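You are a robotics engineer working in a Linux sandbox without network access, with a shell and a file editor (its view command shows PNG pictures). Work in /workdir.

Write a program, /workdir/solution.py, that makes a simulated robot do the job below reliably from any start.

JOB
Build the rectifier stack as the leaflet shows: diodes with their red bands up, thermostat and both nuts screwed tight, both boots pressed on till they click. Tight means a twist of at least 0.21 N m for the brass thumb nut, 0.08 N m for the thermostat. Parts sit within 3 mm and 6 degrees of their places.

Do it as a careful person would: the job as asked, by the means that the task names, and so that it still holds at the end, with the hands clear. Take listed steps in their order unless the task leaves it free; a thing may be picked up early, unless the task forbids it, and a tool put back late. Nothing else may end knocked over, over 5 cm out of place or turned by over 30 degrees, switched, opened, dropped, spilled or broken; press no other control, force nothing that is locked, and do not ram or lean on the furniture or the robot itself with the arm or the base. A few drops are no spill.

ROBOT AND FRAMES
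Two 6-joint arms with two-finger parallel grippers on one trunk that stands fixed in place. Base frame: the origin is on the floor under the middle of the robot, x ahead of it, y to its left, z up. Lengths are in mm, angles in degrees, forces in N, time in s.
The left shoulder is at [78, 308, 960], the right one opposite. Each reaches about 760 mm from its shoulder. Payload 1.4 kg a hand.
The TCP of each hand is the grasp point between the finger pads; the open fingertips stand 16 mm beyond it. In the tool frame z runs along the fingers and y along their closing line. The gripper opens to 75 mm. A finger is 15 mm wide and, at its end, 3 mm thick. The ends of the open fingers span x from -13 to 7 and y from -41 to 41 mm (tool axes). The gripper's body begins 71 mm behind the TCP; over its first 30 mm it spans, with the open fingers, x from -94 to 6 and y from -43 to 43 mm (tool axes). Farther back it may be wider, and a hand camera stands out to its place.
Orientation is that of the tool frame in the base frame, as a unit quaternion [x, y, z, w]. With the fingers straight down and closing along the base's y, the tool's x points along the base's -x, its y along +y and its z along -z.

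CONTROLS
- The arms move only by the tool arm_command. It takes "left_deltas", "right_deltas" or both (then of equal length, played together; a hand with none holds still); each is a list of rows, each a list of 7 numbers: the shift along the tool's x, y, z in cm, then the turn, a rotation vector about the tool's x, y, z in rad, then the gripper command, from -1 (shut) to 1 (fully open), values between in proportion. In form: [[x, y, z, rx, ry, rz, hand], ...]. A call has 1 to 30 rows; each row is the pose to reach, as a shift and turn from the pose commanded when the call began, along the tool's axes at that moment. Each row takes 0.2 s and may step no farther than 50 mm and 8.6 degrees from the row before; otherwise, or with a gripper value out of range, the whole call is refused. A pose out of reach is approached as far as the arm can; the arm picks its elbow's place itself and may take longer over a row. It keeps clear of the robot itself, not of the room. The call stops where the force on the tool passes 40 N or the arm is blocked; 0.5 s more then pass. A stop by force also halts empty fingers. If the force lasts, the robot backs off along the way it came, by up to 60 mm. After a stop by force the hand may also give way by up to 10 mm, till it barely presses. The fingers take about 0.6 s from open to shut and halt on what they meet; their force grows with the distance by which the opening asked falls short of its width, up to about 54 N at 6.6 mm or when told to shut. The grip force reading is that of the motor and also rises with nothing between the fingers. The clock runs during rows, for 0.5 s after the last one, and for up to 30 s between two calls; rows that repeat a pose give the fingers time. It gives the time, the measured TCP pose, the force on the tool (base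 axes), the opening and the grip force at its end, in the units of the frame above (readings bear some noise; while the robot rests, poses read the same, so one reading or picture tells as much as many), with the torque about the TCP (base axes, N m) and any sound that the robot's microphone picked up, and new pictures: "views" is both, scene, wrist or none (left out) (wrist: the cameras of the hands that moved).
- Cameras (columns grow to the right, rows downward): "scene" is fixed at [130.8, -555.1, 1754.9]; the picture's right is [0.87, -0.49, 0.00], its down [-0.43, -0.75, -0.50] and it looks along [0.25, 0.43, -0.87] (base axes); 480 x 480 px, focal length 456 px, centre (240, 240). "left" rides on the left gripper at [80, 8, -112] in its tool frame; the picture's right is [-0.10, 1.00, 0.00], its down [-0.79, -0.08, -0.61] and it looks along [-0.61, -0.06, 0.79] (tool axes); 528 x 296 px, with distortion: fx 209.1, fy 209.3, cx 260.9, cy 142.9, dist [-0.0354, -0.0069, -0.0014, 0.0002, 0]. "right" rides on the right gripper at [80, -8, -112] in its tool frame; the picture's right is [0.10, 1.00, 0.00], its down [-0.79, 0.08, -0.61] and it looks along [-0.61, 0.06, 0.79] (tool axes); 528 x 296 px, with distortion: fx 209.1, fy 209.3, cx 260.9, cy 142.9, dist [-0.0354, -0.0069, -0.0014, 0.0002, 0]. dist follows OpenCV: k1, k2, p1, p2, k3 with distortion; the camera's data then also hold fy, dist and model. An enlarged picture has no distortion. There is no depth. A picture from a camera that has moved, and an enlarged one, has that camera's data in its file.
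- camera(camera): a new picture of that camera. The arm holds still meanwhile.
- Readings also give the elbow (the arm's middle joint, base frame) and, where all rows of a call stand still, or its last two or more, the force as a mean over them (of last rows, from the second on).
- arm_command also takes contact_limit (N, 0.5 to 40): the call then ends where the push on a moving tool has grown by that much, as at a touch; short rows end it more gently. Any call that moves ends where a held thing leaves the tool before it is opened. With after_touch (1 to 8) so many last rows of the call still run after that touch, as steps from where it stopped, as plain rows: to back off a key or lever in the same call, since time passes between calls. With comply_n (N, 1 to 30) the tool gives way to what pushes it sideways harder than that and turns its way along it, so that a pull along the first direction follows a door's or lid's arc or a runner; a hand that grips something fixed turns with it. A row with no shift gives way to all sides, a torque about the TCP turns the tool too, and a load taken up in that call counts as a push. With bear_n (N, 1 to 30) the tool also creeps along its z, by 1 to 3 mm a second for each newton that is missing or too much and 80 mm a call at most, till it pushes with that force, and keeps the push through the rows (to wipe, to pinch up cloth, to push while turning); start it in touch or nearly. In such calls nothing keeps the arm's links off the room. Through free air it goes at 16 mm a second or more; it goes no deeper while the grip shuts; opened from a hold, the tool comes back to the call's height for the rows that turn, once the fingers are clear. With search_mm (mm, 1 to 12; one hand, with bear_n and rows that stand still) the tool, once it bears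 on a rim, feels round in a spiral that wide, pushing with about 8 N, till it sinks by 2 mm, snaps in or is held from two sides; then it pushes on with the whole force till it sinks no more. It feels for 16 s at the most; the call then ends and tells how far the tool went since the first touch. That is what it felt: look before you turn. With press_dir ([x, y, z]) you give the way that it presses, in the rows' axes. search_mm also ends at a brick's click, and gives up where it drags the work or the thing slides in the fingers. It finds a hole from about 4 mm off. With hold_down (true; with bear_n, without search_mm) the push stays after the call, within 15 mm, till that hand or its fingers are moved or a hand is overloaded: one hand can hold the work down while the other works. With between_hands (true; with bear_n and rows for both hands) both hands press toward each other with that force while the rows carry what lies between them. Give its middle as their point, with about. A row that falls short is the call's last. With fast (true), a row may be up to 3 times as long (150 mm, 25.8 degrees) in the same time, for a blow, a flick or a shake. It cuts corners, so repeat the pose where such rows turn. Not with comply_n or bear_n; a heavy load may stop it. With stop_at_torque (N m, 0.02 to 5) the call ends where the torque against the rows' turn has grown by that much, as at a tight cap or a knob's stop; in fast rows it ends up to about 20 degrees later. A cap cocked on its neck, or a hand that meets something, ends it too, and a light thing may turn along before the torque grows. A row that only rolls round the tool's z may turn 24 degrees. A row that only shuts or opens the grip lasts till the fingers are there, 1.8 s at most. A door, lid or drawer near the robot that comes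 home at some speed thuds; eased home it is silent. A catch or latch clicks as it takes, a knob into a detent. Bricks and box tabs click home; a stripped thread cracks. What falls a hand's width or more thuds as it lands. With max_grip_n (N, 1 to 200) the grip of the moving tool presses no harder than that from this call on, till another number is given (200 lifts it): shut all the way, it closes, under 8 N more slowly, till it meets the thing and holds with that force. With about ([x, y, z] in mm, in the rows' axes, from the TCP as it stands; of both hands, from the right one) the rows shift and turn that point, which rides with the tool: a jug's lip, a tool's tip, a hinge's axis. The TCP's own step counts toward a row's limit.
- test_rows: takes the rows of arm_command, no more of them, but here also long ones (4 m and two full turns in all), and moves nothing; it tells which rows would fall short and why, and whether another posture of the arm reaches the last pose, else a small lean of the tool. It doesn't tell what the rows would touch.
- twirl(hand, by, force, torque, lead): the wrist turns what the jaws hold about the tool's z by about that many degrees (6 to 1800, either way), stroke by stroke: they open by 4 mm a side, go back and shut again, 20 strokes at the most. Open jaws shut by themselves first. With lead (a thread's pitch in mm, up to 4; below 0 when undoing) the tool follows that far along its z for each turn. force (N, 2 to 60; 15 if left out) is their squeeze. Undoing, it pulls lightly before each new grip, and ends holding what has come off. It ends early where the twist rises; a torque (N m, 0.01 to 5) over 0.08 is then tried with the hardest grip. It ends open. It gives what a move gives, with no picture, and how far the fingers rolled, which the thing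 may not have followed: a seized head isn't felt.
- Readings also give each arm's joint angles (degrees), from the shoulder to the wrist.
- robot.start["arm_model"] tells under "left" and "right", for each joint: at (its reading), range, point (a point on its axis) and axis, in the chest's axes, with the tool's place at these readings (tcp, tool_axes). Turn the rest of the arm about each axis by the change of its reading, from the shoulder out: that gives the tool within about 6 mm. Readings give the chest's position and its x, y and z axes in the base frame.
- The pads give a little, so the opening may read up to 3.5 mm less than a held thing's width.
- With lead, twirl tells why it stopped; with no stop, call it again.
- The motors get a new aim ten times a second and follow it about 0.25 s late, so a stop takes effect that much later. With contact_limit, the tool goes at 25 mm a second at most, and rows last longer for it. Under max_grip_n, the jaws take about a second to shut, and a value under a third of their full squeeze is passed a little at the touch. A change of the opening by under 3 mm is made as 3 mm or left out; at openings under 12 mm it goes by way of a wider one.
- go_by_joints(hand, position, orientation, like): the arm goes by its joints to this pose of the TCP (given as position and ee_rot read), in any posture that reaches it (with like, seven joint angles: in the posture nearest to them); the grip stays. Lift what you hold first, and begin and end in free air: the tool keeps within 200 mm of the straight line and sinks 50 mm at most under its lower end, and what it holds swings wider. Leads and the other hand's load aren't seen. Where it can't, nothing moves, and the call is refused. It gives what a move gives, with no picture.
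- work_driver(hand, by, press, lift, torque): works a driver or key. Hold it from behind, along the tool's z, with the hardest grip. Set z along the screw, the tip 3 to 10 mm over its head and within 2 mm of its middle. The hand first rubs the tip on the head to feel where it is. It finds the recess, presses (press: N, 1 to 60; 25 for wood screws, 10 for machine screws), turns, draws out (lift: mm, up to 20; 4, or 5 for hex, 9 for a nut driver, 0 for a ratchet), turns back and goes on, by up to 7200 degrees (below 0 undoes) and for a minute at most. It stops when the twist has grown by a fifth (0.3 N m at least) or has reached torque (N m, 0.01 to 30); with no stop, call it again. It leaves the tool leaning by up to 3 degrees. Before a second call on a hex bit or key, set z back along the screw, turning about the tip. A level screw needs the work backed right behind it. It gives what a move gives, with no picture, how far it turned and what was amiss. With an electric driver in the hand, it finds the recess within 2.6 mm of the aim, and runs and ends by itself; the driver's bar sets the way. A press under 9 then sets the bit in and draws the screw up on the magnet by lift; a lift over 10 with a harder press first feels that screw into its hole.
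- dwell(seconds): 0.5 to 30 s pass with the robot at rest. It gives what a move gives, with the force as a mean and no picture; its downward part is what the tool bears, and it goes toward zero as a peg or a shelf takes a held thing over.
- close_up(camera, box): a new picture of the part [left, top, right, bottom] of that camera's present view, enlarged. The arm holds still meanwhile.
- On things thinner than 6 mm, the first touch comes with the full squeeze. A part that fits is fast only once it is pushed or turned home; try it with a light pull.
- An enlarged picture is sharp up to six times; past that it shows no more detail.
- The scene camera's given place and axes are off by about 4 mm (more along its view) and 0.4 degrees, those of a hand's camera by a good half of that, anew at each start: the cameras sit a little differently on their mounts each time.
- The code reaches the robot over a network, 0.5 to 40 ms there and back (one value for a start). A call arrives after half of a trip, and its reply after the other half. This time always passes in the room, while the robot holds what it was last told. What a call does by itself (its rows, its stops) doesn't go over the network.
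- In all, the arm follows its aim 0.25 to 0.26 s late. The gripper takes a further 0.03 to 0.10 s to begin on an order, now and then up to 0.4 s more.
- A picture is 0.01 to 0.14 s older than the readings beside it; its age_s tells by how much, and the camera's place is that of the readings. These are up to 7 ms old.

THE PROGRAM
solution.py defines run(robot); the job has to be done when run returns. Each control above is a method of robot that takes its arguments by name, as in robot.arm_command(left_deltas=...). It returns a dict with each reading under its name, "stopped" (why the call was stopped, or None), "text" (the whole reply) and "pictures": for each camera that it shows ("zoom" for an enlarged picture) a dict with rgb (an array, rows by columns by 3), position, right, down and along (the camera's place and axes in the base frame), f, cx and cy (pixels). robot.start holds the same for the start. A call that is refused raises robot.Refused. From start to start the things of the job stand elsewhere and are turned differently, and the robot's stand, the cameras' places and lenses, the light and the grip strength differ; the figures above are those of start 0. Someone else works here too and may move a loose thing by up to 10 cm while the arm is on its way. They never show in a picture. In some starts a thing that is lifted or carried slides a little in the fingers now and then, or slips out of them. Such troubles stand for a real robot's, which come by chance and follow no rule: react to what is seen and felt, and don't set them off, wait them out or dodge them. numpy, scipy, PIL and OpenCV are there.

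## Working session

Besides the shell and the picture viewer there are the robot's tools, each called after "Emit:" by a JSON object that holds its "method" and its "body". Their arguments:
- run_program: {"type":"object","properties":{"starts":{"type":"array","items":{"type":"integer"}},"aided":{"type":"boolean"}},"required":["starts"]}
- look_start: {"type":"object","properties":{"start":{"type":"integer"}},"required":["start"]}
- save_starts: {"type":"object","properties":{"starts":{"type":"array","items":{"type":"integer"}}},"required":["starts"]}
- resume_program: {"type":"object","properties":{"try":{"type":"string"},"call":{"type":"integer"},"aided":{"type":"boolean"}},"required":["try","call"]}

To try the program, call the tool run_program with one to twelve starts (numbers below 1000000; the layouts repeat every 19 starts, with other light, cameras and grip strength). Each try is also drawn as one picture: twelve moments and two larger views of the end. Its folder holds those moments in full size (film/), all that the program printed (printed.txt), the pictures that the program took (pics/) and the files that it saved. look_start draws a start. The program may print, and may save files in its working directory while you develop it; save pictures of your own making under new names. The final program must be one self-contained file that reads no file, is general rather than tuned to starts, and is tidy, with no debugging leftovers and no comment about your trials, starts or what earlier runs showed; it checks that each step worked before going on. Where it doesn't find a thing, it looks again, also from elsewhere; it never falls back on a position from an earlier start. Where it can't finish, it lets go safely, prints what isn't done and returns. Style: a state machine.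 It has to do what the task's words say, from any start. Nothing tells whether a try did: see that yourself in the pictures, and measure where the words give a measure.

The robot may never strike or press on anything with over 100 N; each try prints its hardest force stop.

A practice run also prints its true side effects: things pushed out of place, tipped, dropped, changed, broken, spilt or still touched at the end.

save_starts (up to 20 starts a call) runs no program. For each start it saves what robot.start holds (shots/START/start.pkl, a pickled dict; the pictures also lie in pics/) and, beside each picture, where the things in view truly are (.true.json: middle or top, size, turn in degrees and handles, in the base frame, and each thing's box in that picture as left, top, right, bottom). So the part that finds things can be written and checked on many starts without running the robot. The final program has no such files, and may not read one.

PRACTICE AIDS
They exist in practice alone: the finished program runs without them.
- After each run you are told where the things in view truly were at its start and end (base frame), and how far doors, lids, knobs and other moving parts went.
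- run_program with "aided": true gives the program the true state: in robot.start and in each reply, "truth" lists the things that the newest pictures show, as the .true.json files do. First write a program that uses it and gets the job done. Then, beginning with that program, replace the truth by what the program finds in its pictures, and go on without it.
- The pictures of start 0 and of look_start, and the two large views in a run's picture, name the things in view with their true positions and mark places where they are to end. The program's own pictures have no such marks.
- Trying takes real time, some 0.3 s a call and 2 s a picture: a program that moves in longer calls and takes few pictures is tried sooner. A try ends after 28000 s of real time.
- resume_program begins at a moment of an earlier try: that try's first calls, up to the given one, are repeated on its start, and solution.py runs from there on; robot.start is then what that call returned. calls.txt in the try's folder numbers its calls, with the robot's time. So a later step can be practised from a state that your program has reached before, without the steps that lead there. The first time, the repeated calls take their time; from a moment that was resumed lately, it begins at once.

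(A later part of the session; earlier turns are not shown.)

```bash
cd /workdir/dev; cat find.py trace.py; cat sum.sh tr.sh lg.py off.py mk.sh
```

```text
# ------------------------------------------------------------ finding parts

MAP_LOW, MAP_HIGH, MAP_CELL = np.array([140.0, -860.0]), np.array([900.0, 860.0]), 4.0


def ramp(x, a, b):
    return np.clip((x - a) / (b - a), 0, 1)


def colour_map(view, colour):
    """How well each pixel has the named colour, from 0 to 1."""
    if colour not in view.colours:
        if 'hsv' not in view.colours:
            view.colours['hsv'] = cv2.split(cv2.cvtColor(view.smooth * view.arm.balance / 255, cv2.COLOR_RGB2HSV))
        h, s, v = view.colours['hsv']

        def hue(middle, half, fade=5):
            return ramp(np.abs((h - middle + 180) % 360 - 180), half + fade, half)

        def white():
            size = int(view.f / 12) | 1
            low = v * (1 - s)
            return ramp(s, 0.34, 0.22) * ramp(cv2.morphologyEx(low, cv2.MORPH_TOPHAT, np.ones((size, size))), 0.07, 0.25)

        view.colours[colour] = {
            'green': lambda: hue(140, 25, 20) * ramp(s, 0.1, 0.25),
            'red': lambda: hue(1, 11) * ramp(s, 0.2, 0.36),
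            'copper': lambda: np.maximum(hue(26, 9) * ramp(s, 0.4, 0.55), hue(42, 22) * ramp(v, 0.88, 0.96)),
            'orange': lambda: hue(25, 10) * ramp(s, 0.55, 0.68),
            'brass': lambda: hue(50, 13) * ramp(s + ramp(v, 0.85, 1) * 0.25, 0.25, 0.4),
            'blue': lambda: hue(222, 15, 10) * ramp(s, 0.35, 0.48),
            'purple': lambda: hue(273, 18, 10) * ramp(s, 0.18, 0.32),
            'slate': lambda: hue(228, 25, 25) * ramp(s, 0.04, 0.12) * ramp(s, 0.55, 0.42),
            'grey': lambda: ramp(s, 0.24, 0.14) * ramp(v, 0.25, 0.38),
            'pale': lambda: ramp(s, 0.36, 0.22) * ramp(v, 0.15, 0.28),
            'black': lambda: ramp(v, 0.42, 0.28) * ramp(v * s, 0.12, 0.07),
            'mat': lambda: np.maximum(colour_map(view, 'green'), ramp(v, 0.62, 0.72) * ramp(s, 0.3, 0.2)),
            'white': white,
        }[colour]().astype(np.float32)
    return view.colours[colour]


class Chart:
    """A map of the table from above, made of some views."""

    def __init__(self, views, low, high, cell, others=()):
        self.views, self.low, self.cell = views, np.asarray(low, float), cell
        self.size = tuple(int(n) for n in np.ceil((np.asarray(high) - self.low) / cell))
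        self.layers = {}
        coarse = (self.size[0] // 3 + 1, self.size[1] // 3 + 1)
        xs, ys = ((np.arange(n) + 0.5) * full / n * cell for n, full in zip(coarse, self.size))
        pts = np.stack([*np.meshgrid(xs + low[0], ys + low[1]), np.full(coarse[::-1], TABLE_Z + 12)], -1).reshape(-1, 3)
        self.weights = []
        for view in views:
            ray = pts - view.eye
            distance = np.linalg.norm(ray, axis=1)
            weight = (-ray[:, 2] / distance) ** 3 * (min(view.f, 400) / distance) ** 2
            for shape, T in others:
                weight[shape.hides(apply(inv(T), view.eye), apply(inv(T), pts), 3.0)] = 0
            self.weights.append(cv2.resize(weight.reshape(coarse[::-1]).astype(np.float32), self.size))

    def warp(self, view, image, z):
        K = np.array([[view.f, 0, view.centre[0]], [0, view.f, view.centre[1]], [0, 0, 1]])
        H = K @ view.T[:3, :3].T @ np.c_[(self.cell, 0, 0), (0, self.cell, 0), np.r_[self.low, TABLE_Z + z] - view.eye]
        front = H[2, 0] * np.arange(self.size[0]) + H[2, 1] * np.arange(self.size[1])[:, None] + H[2, 2] > 30
        return cv2.warpPerspective(image, H, self.size, flags=cv2.INTER_LINEAR | cv2.WARP_INVERSE_MAP) * front

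    def layer(self, colour, z):
        """The share of the views that show the colour at that height; None gives their total weight."""
        key = (colour, 4 * round(z / 4))
        if key not in self.layers:
            total = np.zeros(self.size[::-1], np.float32)
            for view, weight in zip(self.views, self.weights):
                clear = (~view.blocked).astype(np.float32)
                total += weight * self.warp(view, clear * colour_map(view, colour) if colour else clear, key[1])
            self.layers[key] = total if colour is None else total / (self.layer(None, z) + 1e-3)
        return self.layers[key]

    def share(self, colour, marks):
        """For each cell, the mean of the colour over the marks laid out from that cell."""
        pad = int(np.abs(marks[:, :2]).max() / self.cell) + 2
        total, padded = 0, {}
        for x, y, z in marks:
            if z not in padded:
                padded[z] = np.pad(self.layer(colour, z), pad)
            i, j = pad + round(y / self.cell), pad + round(x / self.cell)
            total = total + padded[z][i:i + self.size[1], j:j + self.size[0]]
        return total / len(marks)

    def candidates(self, look, count):
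        """Where on the table the look matches best: (score, pose of the look's frame)."""
        best, best_turn = np.zeros(self.size[::-1], np.float32), np.zeros(self.size[::-1])
        for turn in np.arange(look.turns) * 2 * np.pi / look.turns:
            R = rot_z(turn).T
            score = look_score(look, lambda colour, marks: self.share(colour, marks @ R))
            best_turn[score > best] = turn
            best = np.maximum(best, score)
        best = cv2.GaussianBlur(best, (0, 0), 0.8)
        span = int(0.8 * np.linalg.norm(look.halo[:, :2], axis=1).min() / self.cell)
        tops = np.argwhere((best >= cv2.dilate(best, np.ones((2 * span + 1,) * 2))) & (best > 0.1))
        tops = tops[np.argsort(-best[tops[:, 0], tops[:, 1]])[:count]]
        return [(best[i, j], pose(rot_z(best_turn[i, j]), np.r_[self.low + self.cell * np.array([j, i]), TABLE_Z]))
                for i, j in tops]


def look_score(look, share):
    """A look's match from 0 to 1, given a measure of each colour over marks."""
    core = sum(np.sqrt(share(colour, marks) + 1e-4) for colour, marks in look.marks) / len(look.marks)
    return core ** 2 * (1 - share(look.marks[0][0], look.halo)) * (0.5 + 0.5 * share('green', look.halo))


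class Thing:
    """One part and where it is taken to be."""

    def __init__(self, kind, T, quality=0.0):
        self.kind, self.T, self.quality = kind, T, quality
        self.built, self.place = False, None

    @property
    def lying(self):
        return self.T[2, 2] < 0.7

    @property
    def middle(self):
        return apply(self.T, [0, 0, self.kind.height / 2])

    @property
    def look(self):
        return min(self.kind.looks, key=lambda look: abs(look.rest[2, 2] - self.T[2, 2]))

    @property
    def corners(self):
        return apply(self.T, np.vstack(self.kind.shape.hulls()))

    def beside(self, pts):
        """How far points are from the part as seen from above."""
        if self.kind.radius:
            size = np.hypot(self.kind.radius, self.kind.height / 2) if self.lying else self.kind.radius
            return np.linalg.norm(pts[..., :2] - self.middle[:2], axis=-1) - size
        local = apply(inv(self.T), pts * (1, 1, 0) + self.T[2, 3] * UP)
        return self.kind.shape.distance(local * (1, 1, 0) + 2 * UP)

    def clearance(self, pts):
        return self.kind.shape.distance(apply(inv(self.T), pts))


def settled(kind, T):
    """The same pose with a round part's spin taken out."""
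    if kind.radius is None:
        return T
    axis = T[:3, 2]
    x = np.array([1.0, 0, 0]) if abs(axis[2]) > 0.7 else -UP
    x = unit(x - axis * (x @ axis))
    return pose(np.c_[x, np.cross(axis, x), axis], T[:3, 3])


def colour_score(views, look, T, others=()):
    """How well the views show the look's colours on a part at pose T."""
    frame = T @ inv(look.rest)

    def share(colour, marks):
        pts, values = apply(frame, marks), [0.4]
        for view in views:
            ok = view.shows(pts) & ~hidden(view, pts, others)
            values += list(view.sample(view.project(pts)[0], colour_map(view, colour))[ok])
        return np.average(values, weights=[0.5] + [1] * (len(values) - 1))

    return look_score(look, share)


def best_views(views, pts, others, count):
    """The views that show the points largest and from above."""
    def worth(view):
        ray = pts.mean(0) - view.eye
        seen = (view.shows(pts) & ~hidden(view, pts, others)).mean()
        return seen ** 2 * view.f / np.linalg.norm(ray) * np.sqrt(max(-unit(ray)[2], 0))

    ranked = sorted(((worth(view), k) for k, view in enumerate(views)), reverse=True)
    return [views[k] for w, k in ranked[:count] if w > 0.3 * ranked[0][0]]


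def fit_thing(views, kind, look, frame, others, shift=5.0, turns=(0,)):
    """Fit a part that rests near `frame` in the look's way, from each of the turns about the vertical."""
    pts = apply(frame, np.vstack([look.halo * (0.7, 0.7, 1)] + [marks for _, marks in look.marks]))
    views = best_views(views, pts, others, 4)
    if not views:
        return None
    pivot = apply(frame @ look.rest, [0, 0, kind.height / 2])
    spin = 15 if look.rest[2, 2] < 0.5 else 4
    sigma = [shift, shift, look.lift + 1, look.tilt, look.tilt, spin]
    reach = int(np.clip(1.6 * shift * views[0].f / np.linalg.norm(pivot - views[0].eye), 4, 60))
    fits = [locate(views, kind.shape, frame @ pose(rot_z(np.radians(turn))) @ look.rest, sigma, pivot, others, reach, tries=2)
            for turn in turns]
    fit = max(fits, key=lambda f: f.merit)
    T = settled(kind, fit.T)
    return Thing(kind, T, np.sqrt(max(fit.merit, 0) * colour_score(views, look, T, others)))


def overlaps(thing, others):
    inner = thing.middle + np.r_[circle(0.5 * (thing.kind.radius or 20), 0, 4), [[0, 0, 0]]]
    for other in others:
        if other.kind is WASHER_REST:
            continue
        pts = np.c_[inner[:, :2], np.full(len(inner), other.middle[2])]
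        reach = 2 if thing.kind.radius and other.kind.radius else 0.6 * max(other.kind.height, 12)
        if (other.clearance(pts) < reach).mean() > 0.5:
            return True
    return False


def find_things(views, wanted, known, low, high):
    """Find the wanted parts ({kind: how many}) between two corners of the table, beside the known ones."""
    found, charts = [], {}
    tall = [(thing.kind.shape, thing.T) for thing in known if thing.kind is BASE]
    for long_parts in (True, False):
        options = []
        for kind, count in wanted.items():
            if count == 0 or (kind.radius is None) != long_parts:
                continue
            if long_parts not in charts:
                charts[long_parts] = Chart(views, low, high, 4 if long_parts else 2.5, tall)
            for look in kind.looks:
                tried = 0
                for score, frame in charts[long_parts].candidates(look, 12):
                    if score < 0.2 or tried > count + 1 or overlaps(Thing(kind, frame @ look.rest), known + found):
                        continue
                    tried += 1
                    turns = (0, 60, 120, 180, 240, 300) if look.rest[2, 2] < 0.5 else (0,)
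                    options.append(fit_thing(views, kind, look, frame, tall, turns=turns))
        for thing in sorted(filter(None, options), key=lambda thing: -thing.quality):
            have = sum(other.kind is thing.kind for other in found)
            if thing.quality > 0.42 and have < wanted[thing.kind] and not overlaps(thing, known + found):
                found.append(thing)
    return found


def levelled(T, point=(0, 0, PLATE_Z)):
    """The base's pose stood flat on the table, with one of its points kept in place as seen from above."""
    R = rot_z(np.arctan2(T[1, 0], T[0, 0]))
    return pose(R, np.r_[(apply(T, point) - R @ point)[:2], TABLE_Z])


def find_base(views, others=()):
    """The base's pose from views of the table, which may be some centimetres off; None if it doesn't show."""
    chart, best = Chart(views, MAP_LOW, MAP_HIGH, 6), (0.42, None)
    labels = (('blue', circle(8, PLATE_Z, 8, -88.3, -53.3)), ('red', circle(8, PLATE_Z, 8, 88.3, -53.3)))
    for _, frame in chart.candidates(BASE.looks[0], 3):
        for view in best_views(views, apply(frame, BASE.looks[0].halo), (), 3):
            for T in (frame, frame @ pose(rot_z(np.pi))):
                top = apply(T, [0, 0, PLATE_Z])
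                reach = 40 * view.f / np.linalg.norm(top - view.eye)
                fit = locate([view], BASE.shape, T, (25, 25, 15, 4, 4, 6), top, others, reach, (-12, -6, 0, 6, 12))
                seen = np.mean([view.sample(view.project(apply(fit.T, pts))[0], colour_map(view, colour)).mean()
                                for colour, pts in labels])
                best = max(best, (fit.merit * (0.6 + 0.4 * seen), fit.T), key=lambda entry: entry[0])
        if best[0] > 0.55:
            break
    return None if best[1] is None else levelled(best[1])


def white_balance(views, base):
    """The gains that make the base's bare top grey."""
    pts = apply(base, grid((-60, -20, 20, 60), (-25, 15, 55), PLATE_Z))
    colours = np.vstack([view.sample(view.project(pts)[0])[view.shows(pts)] for view in views])
    colours = colours[colours.max(1) < 240] + 1
    if len(colours) < 5:
        return np.ones(3, np.float32)
    return (1 / np.median(colours / colours.mean(1, keepdims=True), 0)).astype(np.float32)

import pickle, time, io, os, sys, traceback
G=globals(); OUT=open('trace.txt','w'); SNAPS={}; CALLS=[0]
def fmt(v):
    if isinstance(v,(np.ndarray,list,tuple)): return '['+' '.join(fmt(x) for x in v)+']'
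    if isinstance(v,(float,np.floating)): return ('%.2f' if abs(v)<1 else '%.1f')%v
    return str(v)
def TR(*x): OUT.write(' '.join(map(fmt,x))+'\n'); OUT.flush()
def extra(r):
    t=r['text']
    if 'chest axes' not in t: return ''
    m=' SHORT'+t[t.index('out of reach')+44:].split('\n')[0][:110] if 'out of reach' in t else ''
    t=t[t.index('chest axes'):]; return m+t[t.index(']]')+2:].replace('\n','|').strip('|')[:200]
class Logged:
    def __init__(s,r): s._r=r; s.start=r.start; s.Refused=r.Refused; s.log=[]
    def __getattr__(s,n):
        f=getattr(s._r,n)
        def g(**k):
            try: r=f(**k)
            except s.Refused as e: TR('   REFUSED',n,str(e)[:200]); raise
            CALLS[0]+=1; s.log.append((CALLS[0],n,k,{a:b for a,b in r.items() if a!='pictures'})); return r
        return g
NAMED={id(v):k for k,v in list(G.items()) if isinstance(v,(Kind,Grip)) or isinstance(v,type) and v.__module__==Kind.__module__}
for _k,_gs in GRIPS.items():
    for _i,_g in enumerate(_gs): NAMED[id(_g)]='GRIPS[%s][%d]'%(NAMED[id(_k)],_i)
class PK(pickle.Pickler):
    def persistent_id(s,o): return 'ROBOT' if isinstance(o,Logged) else NAMED.get(id(o))
class UPK(pickle.Unpickler):
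    def persistent_load(s,n): return eval(n,G)
def snap(job):
    b=io.BytesIO(); v,job.views=job.views,[]; m=job.scene.open_mat
    if m is not None: job.scene.open_mat=SNAPS.setdefault(('mat',id(m)),m) is m and id(m)
    keep=[(a,a.reply,a.lens) for a in job.arms]
    for a in job.arms: a.reply={k:x for k,x in a.reply.items() if k!='pictures'}; a.lens=dict(a.lens,rgb=None)
    PK(b).dump(job); job.views=v; job.scene.open_mat=m
    for a,r,l in keep: a.reply,a.lens=r,l
    return b.getvalue()
def unsnap(S,key):
    job=UPK(io.BytesIO(S[key])).load()
    if job.scene.open_mat is not None: job.scene.open_mat=S[('mat',job.scene.open_mat)]
    for a in job.arms: a.lens['rgb']=np.zeros((296,528,3),'u1')
    return job
def short(T): return T[:3,3].round().astype(int).tolist()
def lean_of(T): return int(np.degrees(np.arccos(-np.clip(T[2,2],-1,1)))*np.sign(-T[2,0]))
_step=Job.step
def step(job,state):
    SNAPS[(CALLS[0],state.name)]=snap(job); t=time.process_time()
    TR(CALLS[0],state.name,job.part.kind.name if job.part and state.name not in('SURVEY','CHOOSE_PART','TOW','SITE_BASE') else '')
    nxt=_step(job,state); m=job.move
    if state is State.PLAN and m: TR('   move',m.purpose,m.arm.hand,'lean',lean_of(m.tool),'w',m.grip.width,'cost',m.cost,'from',short(job.part.T),'r',int(reaches(job.part.middle)[m.arm.hand=='right']),'lying'*bool(job.part.lying),'to',short(m.target))
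    if state is State.SURVEY: TR('   found',' '.join('%s%s%.2f'%(t.kind.name.replace(' ','')[:6],short(t.T)[:2],t.quality) for t in job.scene.things).replace(', ',','),'MISSING',[k.name for k in LOOSE_KINDS if len(job.scene.of(k))<k.count])
    if state is State.SITE_BASE: TR('   base',short(job.scene.base.T),np.degrees(np.arctan2(*job.scene.base.T[1::-1,0])),job.pull)
    if state is State.VERIFY and hasattr(job,'check'): TR('   CHECK',*job.check)
    if nxt in(State.RECOVER,State.FINISH): TR('   TROUBLE',job.trouble)
    if time.process_time()-t>8: TR('   cpu',time.process_time()-t)
    return nxt
Job.step=step
_play=Arm.play
def play(a,commands,openings=None,**o):
    st=_play(a,commands,openings,**o); fr=sys._getframe(1); chain=[]
    while fr and fr.f_code.co_name!='step': chain.append(fr.f_code.co_name); fr=fr.f_back
    e=extra(a.reply)
    if e or not {'swing','follow_route'}&set(chain):
        TR('   .',CALLS[0],a.hand[0],[c for c in chain if c not in('run','line','play')][0],'z',a.tool[2,3],'lag',a.read()[:3,3]-commands[-1][:3,3],np.degrees(rotvec(a.read()[:3,:3]@commands[-1][:3,:3].T)).round(1).tolist(),'F',a.force.round().astype(int),'tq',a.torque[2],'gap',a.gap,e)
    return st
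Arm.play=play
_anchor=Arm.anchor
def anchor(a):
    d=a.adrift; c=a.commanded; _anchor(a)
    if d: TR('   . anchor',CALLS[0],'was',a.commanded[:3,3]-c[:3,3],'now',a.read()[:3,3]-a.commanded[:3,3],extra(a.reply))
Arm.anchor=anchor
_locate=locate
def overlay(views,shape,T,others,name):
    ims=[]
    for v in views[:2]:
        k=2; im=cv2.resize(v.rgb,None,fx=k,fy=k,interpolation=cv2.INTER_CUBIC)
        for u,w in (visible_edges(v,shape,T,others)[1]+.5)*k-.5: cv2.circle(im,(int(u*16),int(w*16)),20,(255,255,0),-1,cv2.LINE_AA,4)
        ims.append(im)
    cv2.imwrite(name,np.hstack(ims)[...,::-1],[cv2.IMWRITE_JPEG_QUALITY,80])
def locate(views,shape,guess,sigma,pivot=None,others=(),*a,**k):
    f=_locate(views,shape,guess,sigma,pivot,others,*a,**k); fr=sys._getframe(1); who=fr.f_code.co_name
    if who=='<genexpr>': who=fr.f_back.f_code.co_name
    if who not in('<listcomp>','fit_thing','find_base'):
        p=guess[:3,3] if pivot is None else pivot
        key=(CALLS[0],who); best=BEST.get(key,-9); BEST[key]=max(best,f.merit)
        if f.merit>best:
            TR('   ~',CALLS[0],who,'%.2f/%.2f n%d'%(f.merit,f.share,f.count),'d',apply(f.T@inv(guess),p)-p,'r',np.degrees(rotvec(f.T[:3,:3]@guess[:3,:3].T)))
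            if who!='calibrate': overlay(views,shape,f.T,others,'o%04d_%s.jpg'%key)
    return f
BEST={}
def run(robot):
    global ROBOT
    ROBOT=robot=Logged(robot); t0=time.process_time()
    try:
        if RESUME:
            S=pickle.load(open('/workdir/runs/%s/snaps.pkl'%RESUME[0],'rb')); job=unsnap(S,RESUME[1:]); CALLS[0]=RESUME[1]
            for a in job.arms:
                old=a.read(); a.reply=robot.start if a.hand+'_position' in robot.start else a.reply
                TR('resume',a.hand,*apart(old,a.read()))
            job.run(State[RESUME[2]])
        else: Job(robot).run()
    except Exception: TR(traceback.format_exc()); print(traceback.format_exc()[-600:])
    finally:
        pickle.dump(SNAPS,open('snaps.pkl','wb')); pickle.dump(robot.log,open('log.pkl','wb')); TR('END',CALLS[0],'cpu',time.process_time()-t0)
#!/bin/bash
# one line per built part: the states that are out of the ordinary
for d in /workdir/runs/$1; do echo "== $(basename $d)"; python3 - $d <<'P'
import sys,re
cur=[]; last=None
for l in open(sys.argv[1]+'/trace.txt'):
    w=l.split()
    if not w: continue
    if w[0].isdigit():
        n,st=w[0],w[1]; part=' '.join(w[2:])
        if st in('SURVEY','TOW','RECOVER','FIND_BASE') and int(n)>95 or st=='TOW' or st==last or st in('SEARCH','MEND'): cur.append(n+st[:5])
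        elif st=="INSERT" and False: pass
        elif st=='PLAN' and last in('INSPECT','GRASP'): cur.append(n+last[:4]+'x')
        last=st
    elif w[0]=='.' and len(w)>3 and w[3]=='wiggle': cur.append(w[1]+'wig')
    elif w[0]=='.' and ('stopped' in l or 'heard' in l): cur.append(w[1]+w[3][:5]+':'+l[l.index('stopped' if 'stopped' in l else 'heard'):].split(':')[1][:22].strip())
    elif w[0]=='move' and w[1]!='build': cur.append(n+w[1][:3])
    elif w[0] in('TROUBLE','REFUSED','Traceback') and w[1]!='None': cur.append('!'+' '.join(w[1:])[:70])
    elif w[0]=='found' and not l.strip().endswith('[]'): cur.append(l[l.index('MISSING'):].strip())
    elif w[0]=='CHECK':
        v=[float(x) for x in re.findall(r'-?[\d.]+',l)]
        if v[0]<.45 or abs(v[3])>2 or v[4]>3: cur.append('CHECK'+str(v))
        if cur: print(' ',n,part+':',*cur)
        cur=[]
    elif w[0]=='END': print(' ',*cur,l.strip())
P
done
#!/bin/bash
# tr.sh RUNGLOB a b : trace lines between calls
awk -v a=$2 -v b=$3 '{ if ($1 ~ /^[0-9]+$/) n=$1; else if (($1=="."||$1=="~") && $2 ~ /^[0-9]+$/) n=$2; if (n>=a && n<=b) print }' /workdir/runs/$1/trace.txt | tr -s ' ' | cut -c1-${4:-150}
import pickle,sys,glob,numpy as np
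L=pickle.load(open('/workdir/runs/%s/log.pkl'%sys.argv[1],'rb')); t0=0
for i,n,k,r in L:
    dt=r.get('time',t0)-t0; t0+=dt
    if not int(sys.argv[2])<=i<=int(sys.argv[3]) or n=='close_up': continue
    h=k.get('hand') or ('left' if 'left_deltas' in k else 'right'); t=r['text']; t=t[t.index('chest axes'):]; t=t[t.index(']]')+2:].replace('\n','|')[:260]
    print(i,h[0],'%.1fs'%dt,len(k.get(h+'_deltas',[])),r[h+'_position'],r[h+'_joint angles'],'F',r[h+'_force'],t)
# offline helpers: job=get('026_start5',335,'INSPECT')
from dv import *
os.chdir('/tmp'); sys.path.insert(0,'/workdir/dev')
exec(compile(''.join(open('/workdir/dev/%s.py'%n).read() for n in 'kin fit parts hand arm calviews find plan job trace'.split()),'sol','exec'),globals())
ROBOT=None
def get(run,call,state): return unsnap(pickle.load(open('/workdir/runs/%s/snaps.pkl'%run,'rb')),(call,state))
#!/bin/bash
# mk.sh            -> traced solution;  mk.sh RUN CALL STATE -> traced, resuming;  mk.sh final -> plain
cd /workdir/dev; F="kin.py fit.py parts.py hand.py arm.py calviews.py find.py plan.py job.py"
if [ "$1" = final ]; then cat $F > ../solution.py; exit; fi
cat $F trace.py > ../solution.py
if [ -n "$1" ]; then echo "RESUME=('$(basename /workdir/runs/$1*)',$2,'$3')" >> ../solution.py; else echo "RESUME=None" >> ../solution.py; fi
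```

```bash
cd /workdir/dev; ./tr.sh 029_start62 215 262 190; ls ../runs/029_start62 | grep -E 'o02[2-5]'
```

```text
 . 215 l grip z 754.4 lag [-1.1 -1.2 0.03] [-0.20 0.20 -0.10] F [4 -2 2] tq 0.05 gap 49.6 
 . 216 l rise z 778.3 lag [-0.11 -1.0 -6.0] [-0.30 -0.00 -0.00] F [0 -1 -6] tq -0.01 gap 49.6 
216 CARRY lower bar
 ~ 217 look_in_hand 0.88/0.88 n152 d [-0.95 0.12 0.68] r [-0.04 0.02 0.00]
218 ALIGN lower bar
 ~ 220 look_in_hand 0.82/0.89 n180 d [3.1 0.01 4.3] r [0.61 -0.50 -0.13]
 ~ 220 look_at_base 0.94/0.95 n128 d [0.58 0.95 1.3] r [-0.22 -0.08 0.29]
 . 221 l align z 862.7 lag [-4.8 0.41 -4.4] [0.30 1.1 -0.10] F [2 -6 -4] tq 0.00 gap 49.3 
 . 222 l settle z 860.3 lag [-4.6 1.6 -6.5] [0.30 1.2 -0.20] F [3 -5 -4] tq -0.04 gap 49.3 
 . 223 l settle z 865.1 lag [-4.5 -0.09 -3.7] [0.20 1.2 -0.20] F [-1 3 -4] tq 0.01 gap 49.3 
 . 224 l settle z 859.5 lag [-4.3 0.67 -6.6] [0.60 1.4 -0.00] F [1 -6 -3] tq 0.03 gap 49.3 
224 INSERT lower bar
 . 225 l insert z 854.3 lag [-4.7 1.8 -6.7] [0.60 1.4 -0.00] F [1 -5 -5] tq 0.03 gap 49.3 
 . 226 l insert z 836.2 lag [-4.3 1.5 -6.7] [0.40 1.4 0.10] F [3 -10 -4] tq 0.01 gap 49.3 
226 ALIGN lower bar
 ~ 228 look_in_hand 0.87/0.87 n187 d [-0.05 -0.06 0.05] r [0.04 0.06 0.01]
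 ~ 228 look_at_base 0.83/0.84 n169 d [0.66 0.16 1.3] r [0.15 -0.07 0.06]
 . 229 l align z 831.9 lag [-5.0 1.5 -8.1] [0.20 1.4 -0.10] F [-3 6 -5] tq 0.05 gap 49.3 
 . 230 l settle z 837.0 lag [-4.5 0.87 -4.4] [-0.10 1.3 -0.10] F [-2 5 -5] tq 0.04 gap 49.3 
 . 231 l settle z 831.4 lag [-4.4 1.4 -6.4] [0.10 1.2 -0.20] F [1 -5 -4] tq -0.02 gap 49.3 
 . 232 l settle z 835.2 lag [-4.1 0.61 -4.5] [0.30 1.2 -0.10] F [2 -6 -4] tq -0.01 gap 49.3 
232 INSERT lower bar
 . 233 l insert z 830.0 lag [-4.2 0.92 0.14] [0.20 1.0 -0.00] F [2 -6 3] tq 0.04 gap 49.3 
 . 234 l wiggle z 830.5 lag [-2.8 0.56 -2.0] [0.40 0.90 -0.20] F [1 -5 1] tq -0.04 gap 49.3 
 . 235 l insert z 829.7 lag [-3.0 0.62 -0.06] [0.40 0.80 -0.20] F [1 -6 3] tq -0.10 gap 49.3 
 . 236 l insert z 838.8 lag [-3.5 0.54 -4.0] [0.30 0.90 -0.10] F [-3 7 -5] tq 0.00 gap 49.3 
236 ALIGN lower bar
 ~ 238 look_in_hand 0.89/0.89 n189 d [-0.02 0.03 0.07] r [-0.01 0.56 -0.01]
 ~ 238 look_at_base 0.87/0.87 n174 d [-0.54 0.15 0.37] r [0.04 -0.02 -0.03]
 . 239 l align z 831.2 lag [-3.4 0.66 -5.4] [0.50 1.2 -0.10] F [4 -7 -2] tq 0.04 gap 49.3 
 . 240 l settle z 831.8 lag [-3.9 1.1 -6.1] [0.30 1.2 -0.10] F [1 1 -5] tq 0.03 gap 49.3 
 . 241 l settle z 834.2 lag [-3.7 0.63 -4.3] [-0.10 1.2 -0.20] F [-1 2 -4] tq 0.01 gap 49.3 
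 . 242 l settle z 832.3 lag [-3.5 0.18 -4.3] [-0.10 1.2 -0.20] F [1 -1 -3] tq 0.02 gap 49.3 
242 INSERT lower bar
 . 243 l insert z 829.6 lag [-3.8 0.95 0.87] [-0.10 1.1 -0.20] F [0 -5 3] tq 0.00 gap 49.3 
 . 244 l wiggle z 830.7 lag [-2.4 -0.52 -1.1] [0.10 0.60 -0.20] F [3 -11 2] tq -0.02 gap 49.3 
 . 245 l insert z 829.7 lag [-2.0 0.05 1.1] [0.20 0.50 -0.10] F [2 -5 4] tq -0.04 gap 49.3 
 . 246 l insert z 837.6 lag [-2.6 0.87 -4.1] [0.50 0.80 -0.10] F [-3 4 -4] tq 0.01 gap 49.3 
246 ALIGN lower bar
 ~ 248 look_in_hand 0.89/0.89 n185 d [0.02 -0.03 0.13] r [-0.02 0.83 0.03]
 ~ 248 look_at_base 0.84/0.84 n173 d [0.12 -0.34 0.58] r [-0.02 -0.04 -0.05]
 . 249 l align z 831.3 lag [-3.6 1.5 -5.7] [0.80 1.1 -0.20] F [3 -9 -2] tq 0.00 gap 49.3 
 . 250 l settle z 831.9 lag [-4.2 2.4 -6.5] [0.70 1.1 -0.20] F [2 -5 -5] tq 0.02 gap 49.3 
 . 251 l settle z 834.4 lag [-4.2 1.7 -4.8] [0.30 1.1 -0.30] F [-2 5 -5] tq 0.01 gap 49.3 
 . 252 l settle z 832.2 lag [-4.3 0.92 -5.3] [0.40 1.2 -0.00] F [-1 5 -5] tq -0.02 gap 49.3 
252 INSERT lower bar
 . 253 l insert z 829.7 lag [-3.9 1.7 -0.28] [0.50 1.2 0.00] F [1 -3 2] tq 0.03 gap 49.3 
 . 254 l wiggle z 830.7 lag [-2.4 0.71 -2.2] [0.50 1.0 -0.10] F [2 -7 1] tq -0.05 gap 49.3 
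 . 255 l insert z 829.7 lag [-2.4 1.1 -0.18] [0.40 0.90 -0.10] F [-1 -1 2] tq -0.05 gap 49.3 
 . 256 l insert z 836.7 lag [-3.9 1.5 -6.2] [0.50 0.90 -0.20] F [4 -8 -4] tq -0.05 gap 49.3 
256 ALIGN lower bar
 ~ 258 look_in_hand 0.90/0.90 n190 d [-0.11 -0.01 0.02] r [0.06 0.37 -0.00]
 ~ 258 look_at_base 0.83/0.83 n175 d [-0.04 -0.09 1.4] r [-0.09 -0.09 -0.03]
 . 259 l align z 833.5 lag [-3.6 2.1 -6.3] [0.80 1.2 -0.10] F [0 1 -5] tq -0.02 gap 49.3 
 . 260 l settle z 833.1 lag [-4.0 2.0 -6.7] [0.70 1.4 -0.10] F [2 -4 -4] tq 0.01 gap 49.3 
 . 261 l settle z 832.8 lag [-4.7 2.0 -7.4] [0.60 1.4 -0.10] F [2 -5 -4] tq 0.03 gap 49.3 
 . 262 l settle z 834.6 lag [-4.3 1.4 -6.1] [0.40 1.3 -0.20] F [-1 1 -5] tq 0.02 gap 49.3 
262 INSERT lower bar
o0220_look_at_base.jpg
o0220_look_in_hand.jpg
o0228_look_at_base.jpg
o0228_look_in_hand.jpg
o0238_look_at_base.jpg
o0238_look_in_hand.jpg
o0248_look_at_base.jpg
o0248_look_in_hand.jpg
o0258_look_at_base.jpg
o0258_look_in_hand.jpg
```

```bash
cd /workdir/dev; python3 sheet.py 2 0.7 ../runs/029_start62/o0238_look_in_hand.jpg ../runs/029_start62/o0238_look_at_base.jpg; cat sheet.py | head -20; python3 -c "
from PIL import Image
print(Image.open('/tmp/a.png').size, Image.open('/workdir/runs/029_start62/o0238_look_at_base.jpg').size)"; ls ../runs/029_start62/pics | sed -n 60,80p
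```

```text
import sys,glob
from PIL import Image, ImageDraw
def sheet(ims,cols,out='/tmp/a.png',scale=1,labels=None):
    ims=[Image.open(i) if isinstance(i,str) else (i if isinstance(i,Image.Image) else Image.fromarray(i)) for i in ims]
    w=int(max(i.width for i in ims)*scale);h=int(max(i.height for i in ims)*scale)
    W=Image.new('RGB',(w*cols,h*((len(ims)+cols-1)//cols)))
    for k,i in enumerate(ims):
        i=i.convert('RGB').resize((int(i.width*scale),int(i.height*scale)),Image.LANCZOS)
        if labels: ImageDraw.Draw(i).text((3,3),str(labels[k]),fill=(255,255,0))
        W.paste(i,((k%cols)*w,(k//cols)*h))
    W.save(out)
if __name__=='__main__':
    sheet(sys.argv[3:],int(sys.argv[1]),scale=float(sys.argv[2]),labels=[f.split('/')[-1] for f in sys.argv[3:]])
(2956, 414) (2112, 592)
071_zoom.png
075_zoom.json
075_zoom.png
077_zoom.json
077_zoom.png
081_zoom.json
081_zoom.png
085_zoom.json
085_zoom.png
089_zoom.json
089_zoom.png
092_zoom.json
092_zoom.png
094_zoom.json
094_zoom.png
096_zoom.json
096_zoom.png
100_zoom.json
100_zoom.png
102_zoom.json
102_zoom.png
```

View /workdir/runs/029_start62/o0238_look_in_hand.jpg

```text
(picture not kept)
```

```bash
cd /workdir/dev; ./tr.sh 029_start58 112 150 230; echo; ./tr.sh 029_start60 566 580 230; echo; ./tr.sh 029_start60 930 953 230
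```

```text
 ~ 113 look_in_hand 0.82/0.82 n118 d [0.16 0.10 -0.29] r [-0.66 -0.60 -0.47]
 . 114 r set_down z 757.0 lag [-0.73 -0.72 -0.40] [-0.50 -0.40 0.00] F [-4 -1 1] tq 0.00 gap 20.8 
 . 115 r set_down z 753.5 lag [1.2 -0.43 0.41] [-0.30 -0.60 0.00] F [-5 -1 2] tq -0.01 gap 20.8 
 . 116 r grip z 753.9 lag [1.1 0.07 0.81] [-0.40 -0.70 0.10] F [-1 0 0] tq -0.03 gap 35.8 
 . 117 r rise z 790.9 lag [0.31 -0.21 -0.24] [-0.20 -0.50 0.10] F [-8 -3 2] tq 0.06 gap 35.8 
 ~ 118 look_at 0.89/0.91 n174 d [1.6 -1.1 2.9] r [0.03 -0.03 0.01]
118 PLAN thermostat
 move build left lean 10 w 22 cost 0.20 from [512 39 733] r 521 to [363 167 775]
118 INSPECT thermostat
 ~ 121 look_at 0.69/0.71 n198 d [-0.95 -1.9 -2.4] r [-0.23 0.26 0.00]
121 GRASP thermostat
 . 122 l grasp z 762.3 lag [-0.04 0.77 1.3] [-0.00 0.20 0.10] F [0 -1 2] tq -0.03 gap 35.9 
 . 123 l settle z 759.7 lag [-0.09 0.84 -0.01] [0.10 0.20 0.10] F [1 0 1] tq -0.01 gap 35.9 
 . 124 l grasp z 755.3 lag [-1.1 2.4 -1.7] [0.10 0.20 0.20] F [-4 1 -1] tq 0.04 gap 35.9 
 . 125 l grip z 756.1 lag [0.24 1.5 -0.82] [-0.00 -0.10 0.20] F [4 -3 1] tq 0.00 gap 20.8 
 . 126 l rise z 784.0 lag [-0.49 1.0 -3.0] [0.00 0.10 0.10] F [-1 0 0] tq 0.01 gap 20.8 
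126 CARRY thermostat
 ~ 127 look_in_hand 0.57/0.58 n127 d [1.5 0.24 -0.19] r [-1.1 0.03 0.22]
128 ALIGN thermostat
 ~ 130 look_in_hand 0.59/0.60 n126 d [-0.26 -0.17 0.46] r [0.58 -0.02 -0.13]
 ~ 130 look_at_base 0.67/0.68 n222 d [-0.50 1.6 1.3] r [0.07 -0.29 0.42]
 . 131 l align z 810.8 lag [-0.43 0.35 -0.43] [-0.10 0.10 0.10] F [0 1 1] tq -0.01 gap 20.8 
 . 132 l settle z 811.3 lag [-0.28 0.75 -1.8] [-0.20 -0.00 0.10] F [2 -1 0] tq -0.01 gap 20.8 
 . 133 l settle z 814.1 lag [0.66 0.67 -0.32] [0.00 0.00 0.00] F [-1 1 0] tq 0.01 gap 20.8 
 . 134 l settle z 812.9 lag [0.41 1.2 -0.07] [0.20 0.20 -0.00] F [1 0 0] tq -0.02 gap 20.8 
134 INSERT thermostat
 . 135 l insert z 806.2 lag [-0.58 0.02 1.0] [-0.10 0.10 -0.10] F [0 0 1] tq 0.00 gap 20.8 
135 SCREW thermostat
 . 136 l stroke z 804.4 lag [-0.27 -2.9 -0.23] [-1.1 0.10 0.20] F [1 -2 1] tq 0.01 gap 20.5 
 . 137 l stroke z 802.3 lag [-0.46 -2.8 -0.83] [-0.80 -0.10 0.20] F [3 -1 -1] tq -0.01 gap 20.5 
 . 138 l stroke z 800.6 lag [-0.16 -2.5 -1.0] [-0.80 0.20 0.30] F [1 -2 0] tq 0.03 gap 20.7 
 . 139 l stroke z 800.9 lag [-0.16 -2.7 -0.66] [-0.90 0.20 0.40] F [-3 -1 0] tq 0.04 gap 20.5 
 . 140 l stroke z 800.7 lag [-0.16 -2.9 -0.86] [-1.0 0.20 0.20] F [2 -1 0] tq 0.03 gap 20.5 
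 . 141 l stroke z 800.9 lag [-0.16 -3.0 -0.66] [-0.90 0.40 0.10] F [-2 0 0] tq 0.04 gap 20.7 
 . 142 l stroke z 800.8 lag [-0.06 -2.7 -0.76] [-0.70 0.20 0.30] F [0 -3 1] tq 0.04 gap 20.5 
 . 143 l stroke z 801.2 lag [-0.46 -0.71 -0.46] [-0.40 0.30 1.5] F [-2 1 0] tq 0.19 gap 20.7 
 . 144 l stroke z 802.4 lag [13.6 -8.2 1.6] [-5.7 0.30 71.7] F [1 0 2] tq -0.04 gap 0.00 stopped in row 18 (left hand): the held thing left the tool; the commanded pose is now the measured one
 REFUSED arm_command row 2 steps farther than a row can; nothing moved
 TROUBLE row 2 steps farther than a row can; nothing moved
144 RECOVER thermostat
 . 145 l grip z 803.0 lag [1.5 -1.5 0.70] [-0.30 -0.40 -0.00] F [0 0 0] tq -0.01 gap 0.00 
 . 146 l rise z 851.3 lag [-0.67 0.20 -1.2] [-0.10 0.10 -0.00] F [0 0 -2] tq -0.01 gap 0.00 
 . anchor 147 was [-0.67 0.20 -1.2] now [-0.10 -0.20 0.00] 
147 SURVEY 

 ~ 567 look_at 0.69/0.76 n144 d [-7.6 -0.55 -4.3] r [0.54 -0.74 0.20]
567 GRASP upper heat sink
 . 568 l grasp z 764.9 lag [-0.15 -1.2 -1.2] [-0.10 0.10 0.10] F [3 0 0] tq -0.01 gap 70.8 
 . 569 l settle z 765.6 lag [-0.90 -0.70 -1.7] [-0.20 0.20 0.20] F [4 1 -1] tq 0.01 gap 70.8 
 . 570 l grasp z 763.4 lag [-2.0 -1.1 -0.46] [-0.00 0.20 0.10] F [5 1 -2] tq -0.01 gap 70.8 
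 . 571 l grip z 769.7 lag [-0.53 1.0 5.9] [0.10 -0.30 0.30] F [-5 -2 6] tq 0.09 gap 57.3 
 . 572 l rise z 785.1 lag [-9.4 -2.8 -9.2] [-0.50 2.4 0.20] F [8 1 -7] tq 0.00 gap 54.9 
572 CARRY upper heat sink
 ~ 573 look_in_hand 0.34/0.45 n147 d [0.10 -2.8 3.3] r [-4.1 -1.1 1.8]
 ~ 573 look_in_hand 0.73/0.76 n66 d [5.8 -1.6 3.4] r [-3.5 -0.70 2.4]
573 SET_DOWN upper heat sink
 . 574 l follow_route z 822.6 lag [263.3 30.4 27.8] [11.9 -9.1 -78.9] F [2 1 0] tq 0.00 gap 0.00 stopped in row 5 (left hand): the held thing left the tool; the commanded pose is now the measured one
 TROUBLE stopped in row 5 (left hand): the held thing left the tool; the commanded pose is now the measured one
574 RECOVER upper heat sink
 . 575 l grip z 822.7 lag [0.10 0.00 0.10] [0.00 0.00 0.00] F [1 0 0] tq 0.00 gap 0.00 
 . 576 l rise z 872.1 lag [1.2 0.16 -0.46] [0.10 -0.10 0.00] F [-10 -1 0] tq -0.04 gap 0.00 
 . anchor 577 was [1.2 0.16 -0.46] now [0.60 0.10 0.70] 
577 SURVEY 

 . 930 l grip z 815.4 lag [-0.28 -0.44 1.1] [0.20 -0.10 -0.30] F [0 0 0] tq -0.03 gap 17.7 stops so far: 1, the hardest at 45 N
 . 931 l press z 805.5 lag [-0.45 0.31 0.99] [0.10 -0.20 -0.10] F [1 -1 1] tq 0.01 gap 17.7 stops so far: 1, the hardest at 45 N
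 . 932 l press z 802.3 lag [-0.88 -0.52 2.8] [0.20 -0.20 -0.20] F [0 0 5] tq -0.01 gap 17.7 stops so far: 1, the hardest at 45 N
 . 933 l press z 801.4 lag [-0.74 0.22 5.0] [0.20 -0.20 -0.10] F [-1 0 10] tq -0.02 gap 17.7 stops so far: 1, the hardest at 45 N
 . 934 l press z 800.1 lag [-0.79 -0.43 6.7] [0.40 -0.20 -0.20] F [-3 2 13] tq -0.03 gap 17.7 heard: snap|stops so far: 1, the hardest at 45 N
 . 935 l press z 801.4 lag [-0.57 -0.31 2.4] [0.40 -0.30 -0.20] F [0 0 4] tq -0.01 gap 18.0 stops so far: 1, the hardest at 45 N
935 VERIFY blue boot
 . 936 l grip z 800.7 lag [-1.2 -0.41 1.7] [-0.00 0.10 -0.20] F [0 0 1] tq -0.02 gap 27.9 stops so far: 1, the hardest at 45 N
 . 937 l rise z 827.9 lag [-1.7 0.14 -1.1] [-0.00 0.10 -0.20] F [0 0 -1] tq 0.02 gap 27.9 stops so far: 1, the hardest at 45 N
 ~ 939 look_at_base 0.79/0.79 n116 d [0.06 0.24 0.92] r [0.07 -0.36 -0.00]
 ~ 939 verify 0.87/0.87 n158 d [-0.03 0.18 0.03] r [-0.10 0.29 -0.00]
 CHECK 0.87 [-0.13 -0.12 0.03] 0.30
939 CHOOSE_PART 
939 PLAN red boot
 move relay left lean 9 w 19.0 cost 15.0 from [385 253 746] r 331 lying to [290 172 740]
939 INSPECT red boot
 . 940 l follow_route z 794.6 lag [0.49 -0.11 -0.84] [0.30 -0.00 0.00] F [1 -1 -1] tq 0.01 gap 33.0 stops so far: 1, the hardest at 45 N
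 ~ 941 look_at 0.59/0.70 n172 d [4.8 0.81 -6.0] r [-0.54 -0.06 0.29]
941 GRASP red boot
 . 942 l grasp z 757.2 lag [-0.75 0.33 1.9] [0.30 -0.20 -0.10] F [-1 1 1] tq 0.01 gap 33.0 stops so far: 1, the hardest at 45 N
 . 943 l settle z 754.8 lag [-0.79 0.37 1.4] [0.50 -0.10 -0.10] F [-2 1 1] tq 0.01 gap 33.0 stops so far: 1, the hardest at 45 N
 . 944 l grasp z 752.5 lag [-1.1 0.32 2.5] [-0.00 0.00 -0.00] F [0 -2 1] tq 0.00 gap 33.0 stops so far: 1, the hardest at 45 N
 . 945 l grip z 752.1 lag [-1.1 -0.48 2.1] [0.10 -0.00 -0.10] F [1 0 0] tq -0.04 gap 18.0 stops so far: 1, the hardest at 45 N
 . 946 l rise z 778.6 lag [-0.26 -0.55 -1.4] [0.10 -0.00 -0.00] F [0 0 -1] tq -0.01 gap 18.0 stops so far: 1, the hardest at 45 N
946 CARRY red boot
 ~ 947 look_in_hand 0.58/0.58 n124 d [0.00 -0.14 0.51] r [-0.08 -0.33 -0.57]
947 SET_DOWN red boot
 . 948 l follow_route z 783.3 lag [-0.20 -1.3 1.3] [-0.10 -0.20 0.00] F [-1 2 1] tq -0.01 gap 18.0 stops so far: 1, the hardest at 45 N
 ~ 949 look_in_hand 0.60/0.60 n124 d [0.13 -0.00 -0.35] r [0.11 1.7 0.54]
 . 950 l set_down z 764.7 lag [-0.55 0.60 9.1] [0.70 -0.00 0.00] F [0 1 4] tq -0.03 gap 6.6 stops so far: 1, the hardest at 45 N|stopped in row 6 (left hand): the held thing left the tool; the commanded pose is now the measured on
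 . 951 l set_down z 749.9 lag [1.4 0.31 -1.1] [0.10 -0.50 -0.50] F [0 1 2] tq 0.00 gap 0.00 stops so far: 1, the hardest at 45 N
 . 952 l grip z 749.4 lag [0.91 0.11 -1.6] [0.10 -0.30 -0.60] F [-1 1 0] tq -0.04 gap 33.0 heard: thud, thud|stops so far: 1, the hardest at 45 N
 . 953 l rise z 787.0 lag [-0.70 1.6 -2.0] [0.20 -0.20 -0.40] F [1 0 -1] tq 0.02 gap 33.0 stops so far: 1, the hardest at 45 N
 . anchor 954 was [-0.70 1.6 -2.0] now [-0.10 0.10 -0.10] stops so far: 1, the hardest at 45 N
```

```bash
cd /workdir/dev; R=../runs/029_start60; python3 sheet.py 3 0.45 $R/o0941_look_at.jpg $R/o0947_look_in_hand.jpg $R/o0949_look_in_hand.jpg $R/o0567_look_at.jpg $R/o0573_look_in_hand.jpg $(ls ../runs/029_start58/o0130_look_in_hand.jpg); ./tr.sh 029_start60 866 880 200 | head -30; ls ../runs/029_start58/pics | sed -n 130,140p
```

```text
 ~ 866 look_in_hand 0.61/0.62 n117 d [-0.10 0.00 1.1] r [0.06 2.8 0.28]
 . 867 l set_down z 757.2 lag [-0.33 0.10 0.59] [0.30 -0.10 0.20] F [-2 1 2] tq 0.04 gap 18.0 
 . 868 l set_down z 752.7 lag [0.19 -0.17 1.4] [0.30 -0.10 0.20] F [-1 -1 2] tq 0.01 gap 18.0 
 . 869 l grip z 752.9 lag [0.39 0.23 1.6] [-0.00 0.20 0.10] F [-1 0 0] tq 0.04 gap 33.0 
 . 870 l rise z 789.0 lag [0.58 0.21 -0.44] [0.10 0.30 0.10] F [0 0 -1] tq 0.00 gap 33.0 
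 ~ 871 look_at 0.62/0.62 n175 d [-0.53 1.9 -0.03] r [-0.74 -0.00 -0.01]
871 PLAN blue boot
 move relay right lean 49 w 19.0 cost 10.7 from [289 173 739] r 515 lying to [370 -340 730]
871 INSPECT blue boot
 ~ 876 look_at 0.71/0.72 n155 d [-1.1 -1.4 -2.1] r [0.43 0.00 0.08]
876 GRASP blue boot
 . 877 r grasp z 793.6 lag [13.7 -1.9 45.5] [-2.1 -2.8 -4.1] F [-2 4 17] tq -0.43 gap 32.7 stops so far: 1, the hardest at 45 N|stopped in row 4 (right hand): the force on the tool passed its limit at
 . 878 r grip z 793.5 lag [-0.10 0.30 -0.10] [0.00 0.00 0.00] F [-4 -1 14] tq -0.30 gap 32.7 stops so far: 1, the hardest at 45 N
 . 879 r rise z 822.4 lag [-3.6 -2.7 -9.4] [-0.60 1.0 0.80] F [0 0 -2] tq -0.03 gap 32.7 stops so far: 1, the hardest at 45 N
 . anchor 880 was [-3.6 -2.7 -9.4] now [-0.30 -0.10 -0.50] stops so far: 1, the hardest at 45 N
880 PLAN blue boot
 move relay right lean 14 w 19.0 cost 15.1 from [288 172 737] r 514 lying to [378 -268 740]
880 INSPECT blue boot
204_zoom.png
206_zoom.json
206_zoom.png
208_zoom.json
208_zoom.png
210_zoom.json
210_zoom.png
212_zoom.json
212_zoom.png
214_zoom.json
214_zoom.png
```

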